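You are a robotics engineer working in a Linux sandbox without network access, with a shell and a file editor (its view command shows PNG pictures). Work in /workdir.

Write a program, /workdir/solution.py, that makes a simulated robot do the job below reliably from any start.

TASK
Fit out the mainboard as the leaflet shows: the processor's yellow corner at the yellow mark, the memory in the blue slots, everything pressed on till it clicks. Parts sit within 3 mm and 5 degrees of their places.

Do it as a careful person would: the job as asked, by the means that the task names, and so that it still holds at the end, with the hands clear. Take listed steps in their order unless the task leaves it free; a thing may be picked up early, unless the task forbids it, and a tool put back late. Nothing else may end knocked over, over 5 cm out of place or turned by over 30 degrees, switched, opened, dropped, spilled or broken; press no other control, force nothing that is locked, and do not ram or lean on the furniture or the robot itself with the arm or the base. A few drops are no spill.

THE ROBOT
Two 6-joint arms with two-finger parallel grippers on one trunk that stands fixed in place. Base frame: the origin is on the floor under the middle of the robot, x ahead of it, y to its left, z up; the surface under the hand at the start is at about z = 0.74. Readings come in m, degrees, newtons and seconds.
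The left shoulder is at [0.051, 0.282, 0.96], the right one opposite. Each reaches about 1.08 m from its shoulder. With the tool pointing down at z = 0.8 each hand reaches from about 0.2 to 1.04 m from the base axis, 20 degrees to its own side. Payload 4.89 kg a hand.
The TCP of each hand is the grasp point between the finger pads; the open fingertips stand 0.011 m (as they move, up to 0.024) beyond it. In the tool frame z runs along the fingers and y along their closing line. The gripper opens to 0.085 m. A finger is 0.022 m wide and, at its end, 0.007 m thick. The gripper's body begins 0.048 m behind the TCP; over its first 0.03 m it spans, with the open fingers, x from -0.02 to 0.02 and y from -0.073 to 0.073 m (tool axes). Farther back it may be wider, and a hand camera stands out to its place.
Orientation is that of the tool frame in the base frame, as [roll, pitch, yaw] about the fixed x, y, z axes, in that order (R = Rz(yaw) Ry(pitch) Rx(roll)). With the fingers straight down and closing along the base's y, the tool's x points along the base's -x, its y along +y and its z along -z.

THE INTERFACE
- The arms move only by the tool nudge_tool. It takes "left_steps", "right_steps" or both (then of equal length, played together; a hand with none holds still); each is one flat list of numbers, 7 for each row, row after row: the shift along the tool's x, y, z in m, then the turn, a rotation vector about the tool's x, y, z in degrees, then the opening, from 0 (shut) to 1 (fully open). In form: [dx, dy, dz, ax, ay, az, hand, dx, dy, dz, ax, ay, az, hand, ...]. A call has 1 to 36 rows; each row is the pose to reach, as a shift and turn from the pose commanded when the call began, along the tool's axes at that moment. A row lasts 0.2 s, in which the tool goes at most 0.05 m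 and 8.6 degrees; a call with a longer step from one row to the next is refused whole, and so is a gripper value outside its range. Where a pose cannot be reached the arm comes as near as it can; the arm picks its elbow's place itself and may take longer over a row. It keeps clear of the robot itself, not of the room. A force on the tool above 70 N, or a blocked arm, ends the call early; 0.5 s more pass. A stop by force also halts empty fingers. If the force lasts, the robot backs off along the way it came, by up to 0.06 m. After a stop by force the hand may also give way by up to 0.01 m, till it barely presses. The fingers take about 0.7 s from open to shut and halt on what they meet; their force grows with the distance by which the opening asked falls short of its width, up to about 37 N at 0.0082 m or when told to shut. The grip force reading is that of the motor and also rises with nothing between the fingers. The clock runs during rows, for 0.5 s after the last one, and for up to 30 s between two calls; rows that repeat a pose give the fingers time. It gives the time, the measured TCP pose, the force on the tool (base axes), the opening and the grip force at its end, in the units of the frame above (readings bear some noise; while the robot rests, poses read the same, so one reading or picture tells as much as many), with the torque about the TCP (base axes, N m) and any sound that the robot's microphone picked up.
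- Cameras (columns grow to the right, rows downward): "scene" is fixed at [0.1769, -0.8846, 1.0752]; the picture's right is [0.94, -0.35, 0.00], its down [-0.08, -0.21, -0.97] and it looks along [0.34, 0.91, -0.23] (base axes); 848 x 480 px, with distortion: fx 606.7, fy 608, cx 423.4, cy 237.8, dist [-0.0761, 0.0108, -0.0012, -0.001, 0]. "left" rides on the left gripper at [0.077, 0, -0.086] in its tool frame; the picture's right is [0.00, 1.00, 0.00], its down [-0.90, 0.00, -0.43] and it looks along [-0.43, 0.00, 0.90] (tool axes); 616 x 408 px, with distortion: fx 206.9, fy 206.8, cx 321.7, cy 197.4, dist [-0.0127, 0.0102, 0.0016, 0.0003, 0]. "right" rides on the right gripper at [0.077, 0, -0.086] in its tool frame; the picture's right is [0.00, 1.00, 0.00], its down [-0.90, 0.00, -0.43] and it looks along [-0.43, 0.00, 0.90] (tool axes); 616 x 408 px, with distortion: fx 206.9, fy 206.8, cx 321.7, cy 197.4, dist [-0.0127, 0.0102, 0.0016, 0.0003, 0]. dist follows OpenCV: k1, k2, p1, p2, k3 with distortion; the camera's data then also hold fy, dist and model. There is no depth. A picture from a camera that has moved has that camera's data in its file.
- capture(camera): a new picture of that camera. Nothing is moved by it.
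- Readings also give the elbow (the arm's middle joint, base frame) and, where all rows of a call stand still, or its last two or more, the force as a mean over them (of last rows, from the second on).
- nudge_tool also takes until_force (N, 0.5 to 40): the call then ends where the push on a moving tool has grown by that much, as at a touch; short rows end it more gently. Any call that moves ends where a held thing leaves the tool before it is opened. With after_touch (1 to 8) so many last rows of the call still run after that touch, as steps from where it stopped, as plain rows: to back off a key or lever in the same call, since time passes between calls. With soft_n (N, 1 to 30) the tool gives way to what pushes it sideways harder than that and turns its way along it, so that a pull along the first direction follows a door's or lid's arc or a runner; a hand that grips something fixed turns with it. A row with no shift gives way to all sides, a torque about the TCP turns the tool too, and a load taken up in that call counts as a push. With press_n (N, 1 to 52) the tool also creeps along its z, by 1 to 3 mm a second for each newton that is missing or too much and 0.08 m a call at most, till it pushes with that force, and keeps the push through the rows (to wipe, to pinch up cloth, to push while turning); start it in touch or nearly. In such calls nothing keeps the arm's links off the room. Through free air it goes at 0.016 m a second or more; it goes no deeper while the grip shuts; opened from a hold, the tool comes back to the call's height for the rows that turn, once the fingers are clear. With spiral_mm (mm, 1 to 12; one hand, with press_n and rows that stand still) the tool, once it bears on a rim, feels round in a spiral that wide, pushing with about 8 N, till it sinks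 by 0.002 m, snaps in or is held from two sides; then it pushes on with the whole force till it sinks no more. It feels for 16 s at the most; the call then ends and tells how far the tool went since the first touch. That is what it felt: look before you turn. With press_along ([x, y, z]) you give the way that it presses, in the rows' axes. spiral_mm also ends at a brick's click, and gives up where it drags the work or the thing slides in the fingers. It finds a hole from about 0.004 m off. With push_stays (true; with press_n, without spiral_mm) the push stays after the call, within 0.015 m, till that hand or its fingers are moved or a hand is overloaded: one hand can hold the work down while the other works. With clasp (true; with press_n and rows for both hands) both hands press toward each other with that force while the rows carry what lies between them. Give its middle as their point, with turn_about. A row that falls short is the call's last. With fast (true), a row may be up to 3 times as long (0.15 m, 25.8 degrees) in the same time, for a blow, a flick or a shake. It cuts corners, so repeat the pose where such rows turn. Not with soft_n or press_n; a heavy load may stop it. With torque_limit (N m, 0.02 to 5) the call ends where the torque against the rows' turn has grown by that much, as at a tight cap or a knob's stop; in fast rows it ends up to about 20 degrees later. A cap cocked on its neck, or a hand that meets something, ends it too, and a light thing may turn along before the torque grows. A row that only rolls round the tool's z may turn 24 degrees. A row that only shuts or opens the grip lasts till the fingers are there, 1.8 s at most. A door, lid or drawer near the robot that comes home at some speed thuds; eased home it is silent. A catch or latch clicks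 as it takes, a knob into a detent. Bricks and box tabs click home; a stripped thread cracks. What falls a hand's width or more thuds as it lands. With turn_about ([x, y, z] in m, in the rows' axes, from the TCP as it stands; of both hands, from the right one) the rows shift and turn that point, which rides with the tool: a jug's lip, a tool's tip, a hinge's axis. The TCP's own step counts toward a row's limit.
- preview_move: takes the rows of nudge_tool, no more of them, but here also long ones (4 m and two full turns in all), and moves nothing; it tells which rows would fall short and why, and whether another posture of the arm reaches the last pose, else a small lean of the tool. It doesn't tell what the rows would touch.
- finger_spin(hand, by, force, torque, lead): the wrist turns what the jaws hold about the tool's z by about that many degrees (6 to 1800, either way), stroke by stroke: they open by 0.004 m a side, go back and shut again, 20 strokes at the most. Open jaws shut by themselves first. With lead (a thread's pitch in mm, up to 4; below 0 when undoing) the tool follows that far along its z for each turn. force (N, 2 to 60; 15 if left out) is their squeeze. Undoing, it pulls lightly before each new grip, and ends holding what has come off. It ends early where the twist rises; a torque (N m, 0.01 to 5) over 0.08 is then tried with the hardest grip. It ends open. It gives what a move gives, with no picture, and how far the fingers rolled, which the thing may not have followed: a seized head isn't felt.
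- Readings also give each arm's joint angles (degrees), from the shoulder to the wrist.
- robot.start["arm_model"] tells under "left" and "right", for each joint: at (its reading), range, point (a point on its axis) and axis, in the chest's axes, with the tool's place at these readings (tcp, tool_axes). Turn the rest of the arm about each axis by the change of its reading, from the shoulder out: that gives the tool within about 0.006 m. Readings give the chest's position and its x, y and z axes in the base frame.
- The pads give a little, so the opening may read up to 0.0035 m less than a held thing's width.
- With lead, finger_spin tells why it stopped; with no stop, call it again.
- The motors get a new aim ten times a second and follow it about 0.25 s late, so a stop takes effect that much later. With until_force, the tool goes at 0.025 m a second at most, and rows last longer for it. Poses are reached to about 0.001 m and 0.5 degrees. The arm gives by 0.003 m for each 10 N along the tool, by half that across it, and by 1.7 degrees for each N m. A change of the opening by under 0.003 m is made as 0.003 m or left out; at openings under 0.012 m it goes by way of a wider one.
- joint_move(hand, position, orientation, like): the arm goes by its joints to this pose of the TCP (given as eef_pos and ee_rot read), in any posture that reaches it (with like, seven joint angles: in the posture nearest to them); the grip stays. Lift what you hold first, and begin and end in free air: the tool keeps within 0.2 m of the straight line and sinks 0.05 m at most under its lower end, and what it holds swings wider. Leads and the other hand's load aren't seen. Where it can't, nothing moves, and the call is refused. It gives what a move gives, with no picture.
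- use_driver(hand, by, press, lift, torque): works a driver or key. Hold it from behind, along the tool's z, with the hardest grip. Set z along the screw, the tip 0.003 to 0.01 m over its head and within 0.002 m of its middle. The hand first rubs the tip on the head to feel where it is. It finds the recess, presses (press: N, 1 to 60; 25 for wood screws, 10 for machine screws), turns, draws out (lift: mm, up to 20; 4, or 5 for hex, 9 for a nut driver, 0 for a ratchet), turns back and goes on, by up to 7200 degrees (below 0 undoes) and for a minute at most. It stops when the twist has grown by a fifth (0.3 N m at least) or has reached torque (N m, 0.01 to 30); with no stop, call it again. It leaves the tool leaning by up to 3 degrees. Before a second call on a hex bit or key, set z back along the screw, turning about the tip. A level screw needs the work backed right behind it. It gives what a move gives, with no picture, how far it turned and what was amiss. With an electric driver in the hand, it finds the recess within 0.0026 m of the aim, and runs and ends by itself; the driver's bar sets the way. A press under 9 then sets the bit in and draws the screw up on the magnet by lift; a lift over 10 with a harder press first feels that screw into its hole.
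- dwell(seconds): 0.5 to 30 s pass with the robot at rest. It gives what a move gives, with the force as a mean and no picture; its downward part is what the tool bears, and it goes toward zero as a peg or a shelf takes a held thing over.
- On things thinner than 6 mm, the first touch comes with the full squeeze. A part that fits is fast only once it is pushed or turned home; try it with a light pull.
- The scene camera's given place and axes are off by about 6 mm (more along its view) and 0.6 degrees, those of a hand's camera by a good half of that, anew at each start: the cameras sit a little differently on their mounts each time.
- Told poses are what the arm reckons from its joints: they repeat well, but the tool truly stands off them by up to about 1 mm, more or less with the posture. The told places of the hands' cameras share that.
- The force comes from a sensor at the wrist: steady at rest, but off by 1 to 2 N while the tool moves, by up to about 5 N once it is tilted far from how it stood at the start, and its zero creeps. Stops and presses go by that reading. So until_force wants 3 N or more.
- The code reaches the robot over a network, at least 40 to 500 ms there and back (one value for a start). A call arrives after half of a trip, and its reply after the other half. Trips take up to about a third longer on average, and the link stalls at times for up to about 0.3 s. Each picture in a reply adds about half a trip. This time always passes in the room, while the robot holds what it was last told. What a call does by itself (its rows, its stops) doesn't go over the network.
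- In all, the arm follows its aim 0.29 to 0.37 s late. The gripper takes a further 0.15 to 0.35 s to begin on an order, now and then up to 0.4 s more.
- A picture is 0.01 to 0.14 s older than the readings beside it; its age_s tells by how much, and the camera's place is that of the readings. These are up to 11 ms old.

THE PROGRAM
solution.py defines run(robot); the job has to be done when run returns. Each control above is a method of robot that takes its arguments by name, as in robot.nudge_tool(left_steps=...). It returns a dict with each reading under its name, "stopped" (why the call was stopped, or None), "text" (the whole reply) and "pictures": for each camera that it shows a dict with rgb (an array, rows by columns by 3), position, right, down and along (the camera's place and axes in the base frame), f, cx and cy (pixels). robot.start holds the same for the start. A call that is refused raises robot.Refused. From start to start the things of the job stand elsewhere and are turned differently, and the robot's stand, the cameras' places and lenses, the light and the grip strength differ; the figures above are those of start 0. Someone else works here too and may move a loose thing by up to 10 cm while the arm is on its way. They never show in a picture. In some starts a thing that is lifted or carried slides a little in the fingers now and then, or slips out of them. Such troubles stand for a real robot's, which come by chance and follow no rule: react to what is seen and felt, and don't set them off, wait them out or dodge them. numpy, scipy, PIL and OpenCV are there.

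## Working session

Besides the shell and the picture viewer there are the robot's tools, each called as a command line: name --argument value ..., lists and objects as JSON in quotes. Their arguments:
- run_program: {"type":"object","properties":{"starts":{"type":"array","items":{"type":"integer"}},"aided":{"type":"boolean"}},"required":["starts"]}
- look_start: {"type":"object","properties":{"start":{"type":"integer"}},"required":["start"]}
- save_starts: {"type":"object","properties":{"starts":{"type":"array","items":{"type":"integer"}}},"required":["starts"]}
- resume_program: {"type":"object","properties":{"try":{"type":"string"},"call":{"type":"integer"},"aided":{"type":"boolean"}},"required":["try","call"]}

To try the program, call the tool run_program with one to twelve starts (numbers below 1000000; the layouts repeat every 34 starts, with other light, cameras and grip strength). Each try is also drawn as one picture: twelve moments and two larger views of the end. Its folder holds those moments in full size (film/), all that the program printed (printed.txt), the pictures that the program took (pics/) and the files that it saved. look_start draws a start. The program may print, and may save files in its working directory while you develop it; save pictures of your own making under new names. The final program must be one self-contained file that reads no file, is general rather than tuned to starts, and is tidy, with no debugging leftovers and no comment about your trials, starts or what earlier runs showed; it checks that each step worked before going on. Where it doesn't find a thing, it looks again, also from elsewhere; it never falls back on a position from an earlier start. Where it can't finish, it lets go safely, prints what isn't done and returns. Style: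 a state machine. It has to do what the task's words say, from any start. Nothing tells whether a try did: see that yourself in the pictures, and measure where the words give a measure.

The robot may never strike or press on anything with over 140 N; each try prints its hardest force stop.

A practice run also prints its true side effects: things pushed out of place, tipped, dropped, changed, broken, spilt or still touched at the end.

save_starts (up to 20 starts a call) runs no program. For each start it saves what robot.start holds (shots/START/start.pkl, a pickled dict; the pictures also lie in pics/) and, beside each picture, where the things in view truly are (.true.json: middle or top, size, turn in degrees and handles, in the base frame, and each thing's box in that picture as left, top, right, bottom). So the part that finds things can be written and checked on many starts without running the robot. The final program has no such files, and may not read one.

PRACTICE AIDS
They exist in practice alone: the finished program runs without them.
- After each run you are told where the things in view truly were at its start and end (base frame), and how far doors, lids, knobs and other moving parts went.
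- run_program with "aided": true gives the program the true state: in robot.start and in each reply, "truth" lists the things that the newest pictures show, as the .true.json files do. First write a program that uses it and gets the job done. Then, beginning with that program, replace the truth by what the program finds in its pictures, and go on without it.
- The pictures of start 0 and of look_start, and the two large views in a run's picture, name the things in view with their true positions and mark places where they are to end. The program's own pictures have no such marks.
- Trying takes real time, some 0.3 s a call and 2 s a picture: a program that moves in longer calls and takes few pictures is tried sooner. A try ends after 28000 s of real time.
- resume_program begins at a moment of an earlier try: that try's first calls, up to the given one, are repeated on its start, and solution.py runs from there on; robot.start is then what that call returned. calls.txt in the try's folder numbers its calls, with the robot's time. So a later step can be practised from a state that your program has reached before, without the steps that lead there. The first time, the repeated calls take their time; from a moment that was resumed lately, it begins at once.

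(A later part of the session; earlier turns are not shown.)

```bash
cd /workdir/dev; cat src/g_plan.py
```

```text
# --------------------------------------------------------------------------------- planning

APPROACH = 45.0    # from how far back the fingers come straight at a part
ROOM = 4.0         # a gap beside the fingers that is good enough
SLACKS = (22, 13, 7, 4)    # how much wider than a part the fingers may open to take it

# A grasp is the hand's pose in a part's frame; a scant one takes a thin part off the ground,
# and one that is askew meets its faces obliquely.  A stand adds the hand and the part's own pose.
Grasp = namedtuple('Grasp', 'hold width cost scant askew', defaults=[0, False, False])
Stand = namedtuple('Stand', 'cost hand grasp pose opening')
# A part goes from a stand to its seat, to the table to be taken anew, or to a taker in the air.
# With no goal it is only fetched out into the open.
Route = namedtuple('Route', 'start goal final taker', defaults=[False, None])


@lru_cache(None)
def grasps_of(kind):
    """All the ways to hold a part: each grip, pitched, off centre and less deep."""
    grasps, part = [], [Body(kind.shape, shift())]
    for grip in kind.grips:
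        best = kind.grips[0]
        lesser = 3 if abs(grip.width - best.width) > 2 else apart(grip.frame, best.frame)[0] / 6
        for flip, pitch, along, depth in product((0, 180), range(-180, 180, 15), (0, -4, 4, -8, 8),
                                                 (grip.depth, 0.6 * grip.depth, 0.5)):
            hold = (grip.frame @ turn('z', flip) @ turn('y', pitch)
                    @ shift(along, 0, fingertip(grip.width) - depth))
            if clearance(Body(gripper(grip.width + 1.5), hold), part, 1) > 0.2:
                cost = lesser + (along / 6) ** 2 + 8 * (1 - depth / grip.depth) ** 2
                grasps.append(Grasp(hold, grip.width, cost, scant=depth < 2))
    return grasps


def askew_grasps(part):
    """Ways to get hold of a part that lies awkwardly, with the fingers closing along a level line."""
    for grip in part.kind.grips:
        pinch = part.pose @ grip.frame
        slope, heading = abs(pinch[Z, Y]), np.degrees(np.arctan2(-pinch[X, Y], pinch[Y, Y]))
        low = shift(*spot(pinch)) @ shift(z=-slope * grip.width / 2)
        for flip, skew, pitch, along, depth in product((0, 180), (0, -20, 20), range(-45, 50, 15),
                                                       (0, -8, 8), (grip.depth, 0.5, -1.5)):
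            if slope < 0.77:
                width = grip.width * np.sqrt(1 - slope ** 2)
                pose = (low @ turn('ZY', (heading + flip + skew, pitch))
                        @ shift(along, 0, fingertip(width) - depth))
                cost = abs(skew) / 7 + (along / 6) ** 2 + (grip.depth - depth) / 2 + slope * width / 5
                yield Grasp(inv(part.pose) @ pose, width, cost, scant=depth < 2, askew=True)


def strain(hand, poses):
    """How awkward poses are for a hand: leaning, twisted, or over on the other hand's side."""
    across = np.maximum(-hand.outward * poses[..., Y, 3], 0)
    cost = (tilt_of(poses) / 22) ** 2 + (yaw_of(poses) / 110) ** 2 + across / 150
    return np.where((tilt_of(poses) < 68) & (across < 300), cost, np.inf)


class Site:
    """A place at which a part is taken or left, in any one of some poses."""

    def __init__(self, poses, slacks, others, least=0.4, approach=APPROACH):
        self.poses, self.slacks, self.others = np.array(poses), slacks, others
        self.least, self.approach = least, approach
        self.spared = []    # what only the open fingers have to keep off

    def gap(self, pose, opening, spared=()):
        return clearance(Body(gripper(opening), pose), [*self.others, *spared], ROOM)

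    def stand(self, hand, grasp):
        """The best way for a hand to hold the part here by a grasp, if there is one."""
        strains, best = strain(hand, self.poses @ grasp.hold), Stand(np.inf, hand, grasp, None, 0)
        for index in np.argsort(strains):
            if strains[index] >= best.cost:
                break
            at = self.poses[index] @ grasp.hold
            way = [at @ shift(z=back) for back in (0, 12, 28, self.approach)]
            way += [shift(z=up) @ way[-1] for up in (50, 100)]
            if not (all(map(hand.reaches, (at, way[-2]))) and self.gap(at, grasp.width) > self.least):
                continue
            for slack in self.slacks:
                opening = min(grasp.width + slack, SPAN)
                gap = min(self.gap(pose, opening, self.spared) for pose in way)
                cost = strains[index] + (ROOM - gap) / 2 + 8 / slack - 8 / self.slacks[0]
                if gap > self.least and cost < best.cost:
                    best = Stand(cost, hand, grasp, self.poses[index], opening)
        return best


def cheapest(holds, sites, count=1):
    """The stands at all of some sites for those pairs of hand and grasp that cost the least."""
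    bounds = [grasp.cost + sum(strain(hand, site.poses @ grasp.hold).min() for site in sites)
              for hand, grasp in holds]
    ranked = []
    for index in np.argsort(bounds):
        if bounds[index] >= (ranked[-1][0] if len(ranked) == count else np.inf):
            break
        (hand, grasp), stands = holds[index], []
        for site in sites:
            stands.append(site.stand(hand, grasp))
            if stands[-1].pose is None:
                break
        else:
            ranked.append((grasp.cost + sum(stand.cost for stand in stands), stands))
            ranked = sorted(ranked, key=lambda entry: entry[0])[:count]
    return [stands for _, stands in ranked]


def free_patch(bench, part):
    """A bare spot of the table, among the fixtures, that both hands reach."""
    low, high = bench.extent
    probe, others = Shape(box(1, 1, (2, 120))), bench.things(part)[1:]
    spots = lattice((high - low) / 2 - 20, 15) + [*(low + high) / 2, bench.table]

    def merit(point):
        room = clearance(Body(probe, shift(*point)), others, part.kind.shape.radius + 45)
        reached = sum(hand.reaches(shift(z=130) @ shift(*point)) and hand.outward * point[Y] > -270
                      for hand in bench.hands)
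        return room + 25 * reached - norm(point - spot(bench.board)) / 30

    return shift(*max(spots, key=merit))


def meeting(bench, part, giver, taker):
    """Stands in the air at which one hand can take a part over from the other, if any."""
    def side_by_side(first, second):
        still = [Body(gripper(second.width), second.hold)]
        return all(clearance(Body(gripper(first.width + slack), first.hold @ shift(z=back)),
                             still, 3) >= 2.5 for slack, back in ((0, 0), (12, 0), (12, 20), (12, 40)))

    for spin in part.kind.turns:
        grasps = giver.grasp, taker.grasp._replace(hold=spin @ taker.grasp.hold)
        if not (side_by_side(*grasps) and side_by_side(*grasps[::-1])):
            continue
        first, second = (grasp.hold[:3, Z] for grasp in grasps)
        up, left, attitude = unit(first + second), unit(first - second) * giver.hand.outward, shift()
        if norm(up) < 0.5 or norm(left) < 0.5:
            continue
        attitude[:3, :3] = np.cross(left, up), left, up
        for x, yaw in product((-60, -150), (0, 30, -30, 60, -60)):
            pose = bench.board @ shift(x, 0, 140) @ turn('z', yaw) @ attitude
            site = Site([pose @ shift(*-part.kind.shape.middle)], [12], bench.things(part),
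                        approach=2 * APPROACH)
            stands = site.stand(giver.hand, grasps[0]), site.stand(taker.hand, grasps[1])
            if all(stand.cost < np.inf for stand in stands):
                return stands
    return None


def plan_route(bench, part, seat, holds):
    """The next leg of a part's way to its seat, for one of some pairs of hand and grasp."""
    kind, others = part.kind, bench.things(part)
    source = [] if part.holder else [Site(part.pose @ kind.turns, SLACKS, others)]
    goal = Site(shift(z=kind.catch) @ seat @ kind.turns, [kind.slack], others)
    tight = Site(goal.poses, goal.slacks, others, least=-1)
    for stands in cheapest(holds, [tight] if part.holder else [*source, goal]):
        return Route(stands[0], stands[-1], final=True)
    if kind.stands:
        # It is set down upright or, if it is upside down, on an edge from which it tips upright.
        patch, tipping = free_patch(bench, part), [turn('zx', (spin, 75)) for spin in (0, 90, 180, 270)]
        for leans in [[shift()], tipping][:1 + (tilt_of(part.pose) > 100)]:
            poses = [patch @ turn('z', yaw) @ shift(z=-carry(lean, kind.shape.corners)[:, Z].min()) @ lean
                     for yaw, lean in product(range(0, 360, 45), leans)]
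            for stands in cheapest(holds, [*source, Site(poses, [kind.slack + 6], others)]):
                return Route(stands[0], stands[-1])
    givers = [Stand(0, *holds[0], None, 0)] if part.holder else [
        stand for stand, in cheapest(holds, source, 40)]
    takers = [stand for hand in bench.hands
              for stand, in cheapest(list(product([hand], grasps_of(kind))), [goal], 80)]
    pairs = [pair for pair in product(givers, takers) if pair[0].hand is not pair[1].hand]
    for giver, taker in sorted(pairs, key=lambda pair: sum(s.cost + s.grasp.cost for s in pair)):
        stands = meeting(bench, part, giver, taker)
        if stands:
            return Route(giver, stands[0], taker=stands[1])
    return Route(givers[0], None) if givers else None


def plan_fetch(body, others, holds):
    """A way to fetch a body into the open by a grasp that is askew."""
    site = Site([body.pose], SLACKS, others)
    site.spared = [body]
    return next((Route(stand, None) for stand, in cheapest(holds, [site])), None)


def pushing_pose(hand, body, point, others):
    """Where a shut hand stands when its fingertips are on a body's top, over a point of it."""
    point = spot(body.pose, point)
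    top = shift(*point[:2], max(ground(point[None] + [0, 0, 200], [body])[0], point[Z]))
    leans = shift(), turn('y', -15) @ shift(10), turn('y', 40) @ shift(-11)
    holds = [(hand, Grasp(turn('z', yaw) @ lean @ shift(z=fingertip(0)), 0, cost=yaw % 90 == 0))
             for yaw in range(0, 360, 45) for lean in leans]
    for stand, in cheapest(holds, [Site([shift(z=1) @ top], [1], others)]):
        return top @ stand.grasp.hold
    raise Setback('the fingers cannot get at it to press it')


def ways_out(bench, part):
    """Level shifts that take a part to where the fingers get around it, the best first."""
    shape, others, (low, high) = part.kind.shape, bench.things(part), bench.extent
    holds = [(bench.nearer_hand(part.middle), grasp) for grasp in askew_grasps(part)
             if tilt_of(part.pose @ grasp.hold) < 1]

    def moved(offset):
        return Body(shape, shift(*offset) @ part.pose)

    def hindrance(offset):
        route, end = plan_fetch(moved(offset), others, holds), part.middle[:2] + offset
        start, *way = (overlap(moved(share * offset), others) for share in np.linspace(0, 1, 6))
        astray = np.maximum(low - end, end - high).clip(0).sum()
        cost = route.start.cost + route.start.grasp.cost if route else 20 - norm(offset) / 30
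        return cost + 2 * max(max(way) - start, 0) + astray / 3

    ranked, lengthwise = [], unit(max((part.pose[:2, :3] * np.ptp(shape.corners, axis=0)).T, key=norm))
    for angle in range(0, 360, 30):
        offsets = np.outer((20, 40, 55, 70), turn('z', angle)[:2, :2] @ lengthwise)
        ranked.append(min((hindrance(offset), *offset) for offset in offsets))
    return np.array(sorted(ranked))[:, 1:]


def shoves(bench, part):
    """Stands of a shut hand beside a part, each with a shift that pushes it into more open ground."""
    others, (low, high) = bench.things(part), part.body.bounds
    for offset in ways_out(bench, part):
        heading, holds = np.degrees(np.arctan2(offset[Y], offset[X])), []
        for share, aside, yaw, pitch in product((0, 0.4, 0.7), (0, -5, 5), range(0, 360, 90), (0, -20, 20)):
            level = low[Z] + 1.2 + share * max(high[Z] - low[Z] - 4, 0)
            pose = (shift(*part.middle[:2], level) @ turn('z', heading) @ shift(y=aside)
                    @ turn('ZY', (yaw, pitch)) @ shift(-11 * np.sign(pitch), 0, fingertip(0)))
            while clearance(Body(gripper(0), pose), [part.body], 3) < 3:
                pose = shift(*-2 * unit(offset)) @ pose
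            holds += [(hand, Grasp(pose, 0, cost=4 * share + abs(aside) / 4)) for hand in bench.hands]
        stroke = offset + 4 * unit(offset)
        sites = [Site([shift(*share * stroke)], [1], others) for share in np.linspace(0, 1, 4)]
        for stands in cheapest(holds, sites):
            yield stands[0], stroke
```

```bash
cd /workdir/dev; cat src/b1_models.py; cat src/c2_search.py
```

```text
# ----------------------------------------------------------------------------------- models

CORNERS = list(product((1, -1), (1, -1)))
BOARD_HEIGHT = 19.6
SOCKET_X = 35

# The board's frame lies in the middle of its top face, with the ports toward +y.
BOARD = Shape(
    box(122, 122, (-1.6, 0), 'green'), box(137, 137, (-BOARD_HEIGHT, -9.6), 'metal'),
    box(about(SOCKET_X, 21.5), 21.5, (0, 2.9), 'black'),
    box(about(SOCKET_X, 16.5), 16.5, (0, 3), 'gold'),
    *[box(about(112 * i, 7), about(125 * j, 8), (-9.6, 3), 'red') for i, j in CORNERS],
    *[box(about(SOCKET_X + 39.5 * i, 7.5), about(39.5 * j, 7.5), (0, 13), 'black')
      for i, j in CORNERS],
    *[box(about(42, 68), about(y, 4), (0, 7), 'blue') for y in (-91, -72, 72, 91)],
    *[box(about(42, 68), about(y, 4), (0, 7), 'black') for y in (-81.5, -62.5, 62.5, 81.5)],
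    *[box(about(42 + 70 * i, 2), about(77 * j, 18), (0, 13), 'white') for i, j in CORNERS],
    box(about(-50, 4.5), about(32, 46.5), (0, 11), 'black'),
    box(about(-92, 4.5), about(66, 14.5), (0, 11), 'white'),
    box(about(-104, 5.5), about(18, 10.5), (0, 7), 'red'),
    box(about(-78, 20.7), about(-84, 20.7), (0, 6), 'plain'),
    box(about(104, 9.7), 52, (0, 6), 'plain'), box((86, 93), 40, (0, 8), 'black'),
    box((18, 70), (-118, -108), (0, 13), 'plain'),
    box((-7, 15), (102, 122), (0, 31.6), 'plain'), box((22, 74), (102, 122), (0, 27.6), 'plain'),
    box((81, 111), (102, 122), (0, 15.6), 'plain'),
    drum(12.5, (0, 3.5), 'black', -100, -22, sides=8),
    *[drum(3.5, (0, 8), 'metal', x, y, sides=4) for x, y in [
        (-110, 47), (-69, -48), (-37, -30), (-37, -41), (-64, 89), (-64, 99), (-92, -113),
        (-51, -112), (-40, -112)]])


def leaflet_patch(corners, depths, tone):
    flat = prism(corners, depths, tone, axis=X)
    return flat._replace(corners=carry(shift(z=5) @ turn('y', 29), flat.corners))


LEAFLET = Shape(leaflet_patch([(-219, 0), (219, 0), (226, 312), (-226, 312)], (-5, 9), 'light'),
                box((2, 180), 216, (0, 3), 'light'))
# The leaflet's lowest row of pictures, by which it is recognised.
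LEAFLET_FOOT = Shape(
    leaflet_patch([(-216, 0), (110, 0), (110, 96), (-216, 96)], (0, 6), 'light'),
    leaflet_patch([(74, 31), (45, 86), (-26, 66), (1, 10)], (-0.2, 0), 'dark'),
    leaflet_patch([(-93, 9), (-93, 79), (-166, 79), (-166, 9)], (-0.2, 0), 'dark'))

# A grip pinches its frame's origin along the frame's y, with the fingertips `depth` beyond it.
Grip = namedtuple('Grip', 'frame width depth')
CROSSWISE = turn('z', 90)
FLATWISE = turn('x', 90)


@dataclass(eq=False)
class Kind:
    """A sort of part; its frame lies at its foot and, once it is seated, parallel to the board's."""

    name: str
    shape: Shape
    seats: list              # where the parts of this kind go, in the board's frame
    grips: list              # the best first
    quality: float           # the least quality of a fit by which it counts as seen
    rim: float               # height over the seat at which it meets the seat's rim
    catch: float             # height at which it rests, or is let go, once it has entered
    symmetry: int = 1        # how many turns about z leave it the same
    lookalikes: int = 1      # how many turns leave it the same but for marks and fins
    reversible: bool = False  # whether it has the same outline upside down
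    fins: float = 0.0        # the pitch of the fins that run along its x, if it has any
    badge: tuple = None      # a line along one of its sides, the first half of which is light
    aliases: tuple = (shift(),)    # shifts under which it looks much the same
    stands: bool = True      # whether it stands upright on the bare table
    clicks: bool = True
    sunken: bool = False     # whether its seat leaves no room for the fingers
    slack: float = 8.0       # how much wider the fingers open to let it go
    push_at: tuple = ((0, 0),)
    leaning: Shape = None    # what is seen of it when it leans steeply and mirrors the ground

    @cached_property
    def turns(self):
        return np.array([turn('z', 360 * k / self.symmetry) for k in range(self.symmetry)])

    def guise(self, pose):
        """The shape by which it is recognised in a pose, and that shape's pose."""
        if self.leaning and abs(pose[Z, Z]) < 0.85:
            return self.leaning, pose @ turn('z', np.degrees(np.arctan2(-pose[Z, X], pose[Z, Y])))
        return self.shape, pose


PROCESSOR = Kind(
    'processor',
    Shape(box(18.75, 18.75, (0, 1.2), 'green'), box(16, 16, (1.2, 4.4), 'metal'),
          prism([(-15.6, 15.6), (-15.6, 6), (-6, 15.6)], (4.4, 4.45), 'gold')),
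    seats=[(SOCKET_X, 0, 3)],
    grips=[Grip(shift(z=0.6) @ way, 37.5, 5) for way in (shift(), CROSSWISE)]
    + [Grip(shift(z=2.8) @ way, 32, 1.2) for way in (shift(), CROSSWISE)],
    quality=0.33, rim=6, catch=7, lookalikes=4, clicks=False, sunken=True)

PROCESSOR_SINK = Kind(
    'processor heat sink',
    Shape(drum(16, (0, 3), 'red', sides=8), box(44, 44, (3, 6), 'grey'),
          box(29, 29, (6, 31.8), 'metal'), box(29, 29, (31.8, 32), 'plain'),
          *[drum(2.4, (2.9, 6.1), 'dark', 37.5 * i, 37.5 * j, sides=8) for i, j in CORNERS],
          *[box(about(25 * i, 3.2), about(25 * j, 3.2), (32, 33), 'black') for i, j in CORNERS]),
    seats=[(SOCKET_X, 0, 7.4)],
    grips=[Grip(shift(z=22) @ way, 58, 10) for way in (shift(), CROSSWISE)],
    quality=0.36, rim=6, catch=0, symmetry=2, lookalikes=4, fins=3, clicks=False, slack=14)

PIN = Kind(
    'push pin',
    Shape(drum(1.7, (1, 12.3), 'light', sides=10), drum(4.2, (12.3, 25), 'black', sides=14),
          drum(6, (25, 35.6), 'black')),
    seats=[(SOCKET_X + 37.5 * i, 37.5 * j, 0.9) for i, j in CORNERS],
    grips=[Grip(shift(z=30.5), 12, 7.5), Grip(shift(z=16), 8.4, 3.5),
           Grip(shift(z=18) @ FLATWISE, 35.5, 3)],
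    quality=0.36, rim=13, catch=9, symmetry=24, stands=False)

FAN = Kind(
    'cooler fan',
    Shape(prism([(30, 27.5), (27.5, 30), (-27.5, 30), (-30, 27.5), (-30, -27.5), (-27.5, -30),
                 (27.5, -30), (30, -27.5)], (0, 15), 'dark'),
          drum(10.3, (15, 15.05), 'purple'),
          *[drum(2.2, (-0.05, 15.05), 'black', 25 * i, 25 * j, sides=10) for i, j in CORNERS]),
    seats=[(SOCKET_X, 0, 39.4)],
    grips=[Grip(shift(z=7.5) @ way, 60, 5.5) for way in (shift(), CROSSWISE)],
    quality=0.36, rim=5, catch=3, lookalikes=4, reversible=True, slack=14,
    badge=((-30, -21, 7.5), (-30, 21, 7.5)))

SQUARE_SINK = Kind(
    'square heat sink', Shape(box(17.5, 17.9, (0, 18), 'gold')),
    seats=[(-78, -84, 2.5)],
    grips=[Grip(shift(z=12), 36, 6), Grip(shift(z=12) @ CROSSWISE, 35, 6)],
    quality=0.26, rim=4, catch=1.5, symmetry=2, lookalikes=4, reversible=True, fins=3.85)

NARROW_SINK = Kind(
    'narrow heat sink', Shape(box(7, 22, (0, 24), 'blue')),
    seats=[(104, -27, 2.5), (104, 27, 2.5)],
    grips=[Grip(shift(z=17) @ CROSSWISE, 14, 6), Grip(shift(z=14), 44, 5),
           Grip(shift(z=12) @ FLATWISE, 24, 4)],
    quality=0.26, rim=4, catch=1.5, symmetry=2, reversible=True, fins=3.9, slack=6)

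MEMORY = Kind(
    'memory stick',
    Shape(box(66.7, 0.65, (3.5, 31.25), 'green'), box(66.7, 0.65, (0, 3.5), 'gold'),
          *[box(about(side * (13.7 + 14.2 * k), 5.6), 1.8, (9.5, 22.5), 'black')
            for side in (-1, 1) for k in range(4)],
          box((-56, -15), (-1.9, -1.8), (10.5, 21.5), 'light')),
    seats=[(42, y, 2.5) for y in (-72, -91, 72, 91)],
    grips=[Grip(shift(x, 0, 27.5), 3.4, 3.4) for x in (0, -54, 54)]
    + [Grip(shift(x, 0, 15.6) @ FLATWISE, 31.25, 3) for x in (-28, 28, 0, -54, 54)],
    quality=0.26, rim=11, catch=6, lookalikes=2, stands=False, slack=3,
    push_at=((0, 0), (-45, 0), (45, 0)), badge=((-54, -1.9, 16), (54, -1.9, 16)),
    aliases=(shift(), shift(-14.2), shift(14.2)))

MODULE = Kind(
    'security module',
    Shape(box(0.8, 9, (9, 28), 'green'), box(3, 7.75, (0, 9), 'black'),
          box((-2.3, -0.8), 5, (13, 22), 'black'), box((0.8, 2.3), 5, (13, 22), 'black')),
    seats=[(-104, 18, 2.3)],
    grips=[Grip(shift(z=22), 18, 8), Grip(shift(z=25) @ CROSSWISE, 1.6, 2.5),
           Grip(shift(z=4.5), 15.5, 2.5), Grip(shift(z=14) @ FLATWISE, 28, 2.5)],
    quality=0.28, rim=5, catch=2, stands=False, slack=6)

COIN = Kind(
    'coin cell', Shape(drum(10, (0.1, 3.1), 'plain'), drum(9.7, (0, 3.2), 'metal')),
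    seats=[(-100, -22, 3.5)], grips=[Grip(shift(z=1.6), 20, 5.5)],
    quality=0.48, rim=5, catch=6, symmetry=24, reversible=True, sunken=True, slack=6,
    leaning=Shape(prism([spot(turn('z', angle), (10, 0, 0))[:2] for angle in range(26, 155, 16)],
                        (0.1, 3.1), 'light'), drum(9.8, (0, 3.2), 'plain')))


def bracket(y):
    return [box((-14, 1.5), (y, y + 1), (8, 80), 'metal'), box((-14, 1.5), (y, y + 11), (79, 80), 'metal')]


NETWORK_CARD = Kind(
    'network card',
    Shape(box(0.8, (-27.7, 49.3), (8, 55.5), 'blue'), box(0.8, 10, (0, 8), 'gold'),
          box((-6.8, -0.8), (-7.7, 11.8), (8, 28.5), 'black'),
          box((-14, -0.8), (30.3, 49.3), (8, 24.5), 'metal'), *bracket(49.3)),
    seats=[(-92, 66, 3.2)],
    grips=[Grip(shift(0, 6, 46) @ CROSSWISE, 1.6, 9),
           Grip(shift(0, 28, 31.5) @ CROSSWISE @ FLATWISE, 47, 4),
           Grip(shift(0, -22, 31.5) @ CROSSWISE @ FLATWISE, 47, 4),
           Grip(shift(0, 0, 27.75) @ CROSSWISE @ FLATWISE, 55.5, 4), Grip(shift(0, 11.3, 36), 78, 4)],
    quality=0.24, rim=8.5, catch=3, stands=False, slack=11)

VIDEO_CARD = Kind(
    'video card',
    Shape(box(0.8, (-61.3, 84), (8, 63), 'red'), box(0.8, 42, (0, 8), 'gold'),
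          box((-12.5, -0.8), (-44, 40), (8.5, 57.5), 'black'),
          box((-10, -0.8), (73, 84), (20.5, 55), 'metal'), *bracket(84)),
    seats=[(-50, 32, 3.2)],
    grips=[Grip(shift(-5.8, 2, 50) @ CROSSWISE, 13.2, 11)]
    + [Grip(shift(0, y, 31.5) @ CROSSWISE @ FLATWISE, 63, 4) for y in (-28, 3, 34)],
    quality=0.24, rim=8.5, catch=3, stands=False, slack=10, push_at=((0, 0), (0, -35), (0, 35)))

# The leaflet's order.
KINDS = [PROCESSOR, PROCESSOR_SINK, PIN, FAN, SQUARE_SINK, NARROW_SINK, MEMORY, MODULE, COIN,
         NETWORK_CARD, VIDEO_CARD]


@dataclass(eq=False)
class Rack:
    """A holder on the table, and the places in it at which it offers parts."""

    shape: Shape
    stock: list

    @cached_property
    def stocked(self):
        parts = [part._replace(corners=part.corners + place)
                 for kind, place in self.stock for part in kind.shape.prisms]
        return Shape(*self.shape.prisms, *parts)


RACKS = [
    Rack(Shape(box(25, 55, (0, 3), 'dark'), box(12, about(24, 12), (3, 14), 'dark'),
               drum(6, (3, 14), 'dark', 0, -36, sides=10)),
         [(PROCESSOR, (0, 24, 14)), (COIN, (0, -36, 14))]),
    Rack(Shape(box(78, 18, (0, 16.5), 'white')), [(PIN, (x, 0, 4)) for x in (60, 20, -20, -60)]),
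    Rack(Shape(box(78, 70, (0, 12), 'white')), [(MEMORY, (0, y, 4)) for y in (-56, -20, 16, 52)]),
    Rack(Shape(box(55, 85, (0, 12), 'white')),
         [(MODULE, (-30, -69, 3)), (NETWORK_CARD, (-25, 4, 4)), (VIDEO_CARD, (33, -8, 4))]),
]

SLOT_DEPTH = 14    # how deep an upright part may stand in a rack or a seat


def attitudes(symmetry=1, fallen=False):
    """Ways in which a thing may be turned: upright, or else on any face and leaning too."""
    leans = [shift()]
    if fallen:
        spins = np.arange(0, 360 / symmetry, 90)
        leans += [turn('x', angle) @ turn('z', spin) for angle in (45, 90, 135) for spin in spins]
        leans.append(turn('x', 180))
    return [turn('z', yaw) @ lean for lean in leans
            for yaw in np.arange(0, 360 / (symmetry if abs(lean[Z, Z]) > 0.99 else 1), 15)]


def promising(shape, points, views):
    """Which points have one of a shape's main tones, and edges around them, in most views."""
    share = np.bincount(shape.aspects[1][-1].ravel()) / shape.aspects[1][-1].size
    votes, seen = np.zeros((2, len(points)))
    for view in views:
        pixels = view.project(points)
        shown = np.flatnonzero(view.shows(pixels, view.grain(points) * view.focal))
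        if len(shown):
            column, row = pixels[shown].round().astype(int).T
            fitting = np.max([likeness(view.rgb[row, column], tone)
                              for tone in np.flatnonzero(share > 0.15)], 0)
            near_edge = view.edge_distance[row, column] < 0.7 * shape.radius / view.grain(points[shown])
            votes[shown] += (fitting > 0.4) & near_edge
            seen[shown] += 1
    return votes > 0.6 * seen


def distinct(shape, poses, scores, count):
    """The best of many poses, leaving out near copies and crowds in one place."""
    order = np.argsort(-scores)[:4000]
    poses, chosen = poses[order], []
    middles, crowd = spot(poses, shape.middle), np.zeros(len(order))
    while len(chosen) < count and crowd.min() < 1:
        best = np.argmax(crowd < 1)
        chosen.append(poses[best])
        near = norm(middles - middles[best], axis=1) < 0.6 * shape.radius
        alike = np.sum(poses[:, :3, :3] * poses[best, :3, :3], (1, 2)) > 2.7
        crowd += near * np.where(alike, 1, 2.5 / count)
    return np.array(chosen)


def lattice(reach, spacing):
    """Level offsets in a square grid."""
    across = [np.arange(-(r // spacing), r // spacing + 1) * spacing for r in np.broadcast_to(reach, 2)]
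    return np.stack(np.meshgrid(*across, [0.0]), -1).reshape(-1, 3)


def shifted(pose, offsets):
    poses = np.tile(pose, (len(offsets), 1, 1))
    poses[:, :3, 3] += offsets
    return poses


def best_fits(shape, poses, views, blockers, play, upright):
    """Sifts poses that may be off by `play` down to a few fits that run into nothing else."""
    if not len(poses):
        return []
    for stride, keep in ((8, 20000), (3, 3000)):
        if len(poses) > keep:
            poses = poses[np.argsort(-rough_scores(shape, poses, views, play, stride))[:keep]]
    poses = distinct(shape, poses, rough_scores(shape, poses, views, play), 30 if upright else 90)
    levers = np.sqrt(shape.radius ** 2 - (np.ptp(shape.corners, axis=0) / 2) ** 2 + 1)
    spread = np.r_[play, play, 3, np.minimum(6 / levers, 0.22)] * ((1, 1, 0, 0, 0, 1) if upright else 1)
    poses = distinct(shape, *climb(shape, poses, views, spread), 12)
    information = doubt((10, 10, 1), (0.3, 0.3, 10)) if upright else UNSURE
    fits = [refine(shape, pose, views, blockers, information) for pose in poses]
    drawn = [shift(z=SLOT_DEPTH * (tilt_of(fit.pose) < 30)) @ fit.pose for fit in fits]
    return [fit for fit, pose in zip(fits, drawn) if overlap(Body(shape, pose), blockers) < 3.5]


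def resting_poses(shape, views, blockers, grid, ways, changes):
    """Poses worth a closer look: on the grid's level or, given changes, wherever there are some."""
    table, poses = grid[0, Z], []
    floor = np.maximum(ground(grid + [0, 0, 85], blockers if changes else []), table)
    depths = [round(-carry(way, shape.corners - shape.middle)[:, Z].min()) for way in ways]
    for level in 6.6 * np.unique(np.round((floor - table) / 6.6)):
        borne = cKDTree(grid[floor > table + level - 4]).query(grid)[0] < 0.5 * shape.radius
        middles = {}
        for depth in set(depths):
            points = grid[borne & (floor < table + level + depth + 4)] + [0, 0, level + depth]
            points = points[promising(shape, points, views)]
            middles[depth] = points[changes.novelty(points) > 0.25] if changes else points
        poses += [shifted(way, middles[depth] - spot(way, shape.middle))
                  for way, depth in zip(ways, depths)]
    return np.concatenate(poses)


def search(shape, views, blockers, centre, reach, ways, changes=None):
    """Fits of a shape within reach of a point of the table, best first."""
    upright = all(tilt_of(way) < 1 for way in ways)
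    rivals = [kind.shape for kind in KINDS] if changes else [shape]
    covers = [Body(body.shape.wrapping, body.pose) if body.shape in rivals else body
              for body in blockers[1:] if changes or body.shape in rivals]
    views = [view.masked(covers) for view in views] if covers else views
    spacing = max(3.5, shape.radius / 7)
    poses = resting_poses(shape, views, blockers, lattice(reach, spacing) + centre, ways, changes)
    weighed = changes.weighed if changes else lambda shape, fit: fit
    fits = [weighed(shape, fit) for fit in best_fits(shape, poses, views, blockers, spacing / 2, upright)]
    if fits:
        qualities = np.array([fit.quality for fit in fits])
        for pose in distinct(shape, np.array([fit.pose for fit in fits]), qualities, 2):
            spins = [(0, 0, 0), (0, 0, 0.5), (0, 0, -0.5), *pose[:3, 2 * upright:3].T]
            turned = [stepped(pose, np.r_[0, 0, 0, spin] * np.pi, shape.middle) for spin in spins]
            nearby = lattice(0.6 * shape.radius, spacing / 3)
            poses = np.concatenate([shifted(start, nearby) for start in turned])
            fits += [weighed(shape, fit) for fit in best_fits(shape, poses, views, blockers, spacing / 5, upright)]
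    return sorted(fits, key=quality, reverse=True)


def search_part(kind, views, blockers, centre, reach, changes=None):
    """The best fit of a part: upright on the table or, given changes, any way up on anything."""
    ways, fits = attitudes(max(kind.symmetry, kind.lookalikes), fallen=bool(changes)), [Fit(None, 0)]
    for shape in filter(None, (kind.shape, kind.leaning)):
        own = [way for way in ways if kind.guise(way)[0] is shape]
        fits += [fit for fit in own and search(shape, views, blockers, centre, reach, own, changes)
                 if kind.guise(fit.pose)[0] is shape]
    return max(fits, key=quality)


def fit_in_hand(kind, hand_pose, place, views):
    """Fits a held part, which may have slid or swung between the pads since it had that place."""
    play, pinch = doubt((3, 0.15, 4), (0.4, 6, 0.15), hand_pose), spot(inv(place), (0, 0, -17))
    starts = [hand_pose @ stepped(place, [0, 0, -slide, 0, swing, 0], pinch) @ alias
              for slide, swing, alias in product((0, 5, 10, -4), (0, -0.2, 0.2), kind.aliases)]

    def merit(fit):
        distance, angle = apart(fit.pose, kind.guise(starts[0])[1], pinch)
        return fit.quality / (1 + min(distance, 8) / 40 + angle / 150)

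    return max((refine(*kind.guise(start), views, [], play) for start in starts), key=merit)


def ripple(kind, pose, view, blockers):
    """How well a view shows stripes where a part has fins, and none where it has its sole."""
    block = max((part.corners for part in kind.shape.prisms), key=lambda corners: np.ptp(corners[:, Z]))
    (side, end, top), foot = block.max(0), block[:, Z].min()
    lines = [(0, top, (0, 0, 1), 2), (0, foot, (0, 0, -1), -2)]
    lines += [(way * side, z, (way, 0, 0), weight) for way in (1, -1)
              for z, weight in ((foot + 2, -1), ((foot + top) / 2, 1), (top - 2, 1))]
    along, total = np.arange(-0.7 * end, 0.7 * end, 0.5), 0
    wave = np.hanning(len(along)) * np.exp(2j * np.pi * along / kind.fins)
    for x, z, normal, weight in lines:
        points = carry(pose @ shift(x, 0, z), np.outer(along, (0, 1, 0)))
        pixels = view.project(points)
        shown = view.framed(pixels) & ~hidden(view.eye, points, [*blockers, *view.hands])
        light = view.colours(pixels).max(-1) + 1
        stripes = 4 * abs(np.mean(wave * (light / light.mean() - 1)))
        facing = pose[:3, :3] @ normal @ unit(view.eye - points.mean(0))
        total += weight * (stripes - 0.12) * max(facing - 0.2, 0) * (shown.mean() > 0.8)
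    return total


def glint(line, pose, view):
    """How clearly a view shows the first half of a line on a part's side lighter than the second."""
    points = carry(pose, np.linspace(*line, 40))
    pixels, normal = view.project(points), pose[:3, :2] @ unit(np.add(*line)[:2])
    first, second = view.colours(pixels)[:, 0].reshape(2, -1).mean(1)
    facing = max(normal @ unit(view.eye - points.mean(0)) - 0.2, 0)
    return facing * (first - 1.3 * second) * (view.shows(pixels).mean() > 0.7)


def right_way_round(kind, pose, views, blockers):
    """Of the turns that give a part the same outline, the one that its marks and fins show."""
    shape = kind.shape
    flips = [shift(), shift(z=2 * shape.middle[Z]) @ turn('x', 180)][:1 + kind.reversible]
    poses = np.array([pose @ flip @ turn('z', 360 * k / kind.lookalikes) for flip in flips
                      for k in range(max(kind.lookalikes // kind.symmetry, 1))])
    evidence = 4 * poses[:, Z, Z] + 2 * (np.arange(len(poses)) == 0)
    for view in views:
        points = carry(pose, shape.surface(spot(inv(pose), view.eye), 70)[0])
        pixels = view.project(points)
        area = cv2.contourArea(cv2.convexHull(pixels.astype(np.float32))) / len(points)
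        shown = view.framed(pixels) & ~hidden(view.eye, points, [*blockers, *view.hands])
        for index, back in enumerate(inv(poses)):
            tones = shape.cast(spot(back, view.eye), carry(back, points))[1]
            coloured = shown & (tones < TONE['black'])
            evidence[index] += area * (likeness(view.colours(pixels), tones) - 0.5)[coloured].sum()
            if kind.fins:
                evidence[index] += 40 * ripple(kind, poses[index], view, blockers)
            if kind.badge:
                evidence[index] += glint(kind.badge, poses[index], view)
    return poses[evidence.argmax()]


class Changes:
    """What differs between earlier views and new ones from the same places."""

    SAME, EXPLAINED, NEW = range(3)

    def __init__(self, before, after, level, things, gone, come, origin):
        self.views, self.things, self.origin, self.masks = after, things, origin, []
        for old, new in zip(before, after):
            bare = likeness(new.rgb, TONE['light']) > 0.5
            explained = self.cover(new, come, 5) | self.cover(new, gone, 31) & bare
            self.masks.append(self.differs(old, new, level) * (self.NEW - explained))

    @staticmethod
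    def differs(old, new, level):
        pixels = np.stack(np.meshgrid(*map(np.arange, new.size)), -1)
        then = old.colours(old.project(new.on_level(pixels.reshape(-1, 2), level)).reshape(pixels.shape))
        then *= np.median((new.rgb / then.clip(1))[then.min(-1) > 80], 0)
        near = np.ones((3, 3))
        excess = np.maximum(new.rgb - cv2.dilate(then, near), cv2.erode(then, near) - new.rgb).clip(0)
        differs = norm(cv2.GaussianBlur(excess, (0, 0), 1), axis=-1) > 7 + 0.11 * norm(then, axis=-1)
        return cv2.dilate(differs.astype(np.uint8), near)

    @staticmethod
    def cover(view, bodies, margin):
        mask = np.zeros(view.size[::-1], np.uint8)
        for body in bodies:
            corners = view.project(carry(body.pose, body.shape.wrapping.corners))
            cv2.fillConvexPoly(mask, cv2.convexHull(corners.astype(np.int32)), 1)
        return cv2.dilate(mask, np.ones((margin, margin)))

    def votes(self, points):
        """For each point, how many views show it the same, changed by a known move, and new."""
        counts = np.zeros((3, len(points)))
        for view, mask in zip(self.views, self.masks):
            pixels = view.project(points)
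            seen = np.flatnonzero(view.shows(pixels))
            seen = seen[~hidden(view.eye, points[seen], self.things)]
            column, row = pixels[seen].round().astype(int).T
            counts[mask[row, column], seen] += 1
        return counts

    def novelty(self, points):
        """From 0 for points that look as they did to 1 for those at which something is new.

        Close to its origin, a part may have lain askew all along.
        """
        same, explained, new = self.votes(points)
        shape = self.origin.shape
        close = norm(points - spot(self.origin.pose, shape.middle), axis=1) < 45
        return np.maximum((new + 0.6 * explained + 0.3) / (same + explained + new + 0.5), close)

    def weighed(self, shape, fit):
        """Marks a fit down if it rests on what has been there all along."""
        points = np.vstack([shape.surface(spot(inv(fit.pose), view.eye), 5)[0] for view in self.views])
        novelty = self.novelty(carry(fit.pose, points)).mean()
        return Fit(fit.pose, fit.quality * np.interp(novelty, (0.15, 0.7), (0.4, 1)))

    def places(self, grid, count):
        """The places over a level grid at which most is new, best first."""
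        grid[:, Z] = ground(grid + [0, 0, 85], self.things) + 3
        same, _, new = self.votes(grid)
        weights = np.maximum(new - same / 2 - 0.9, 0) / (new + same + 1)
        points, weights = grid[weights > 0], weights[weights > 0]
        for _ in range(count):
            if len(points):
                sums = [weights[near].sum() for near in cKDTree(points).query_ball_point(points, 20)]
                yield points[np.argmax(sums)]
                far = norm(points - points[np.argmax(sums)], axis=1) > 60
                points, weights = points[far], weights[far]
```

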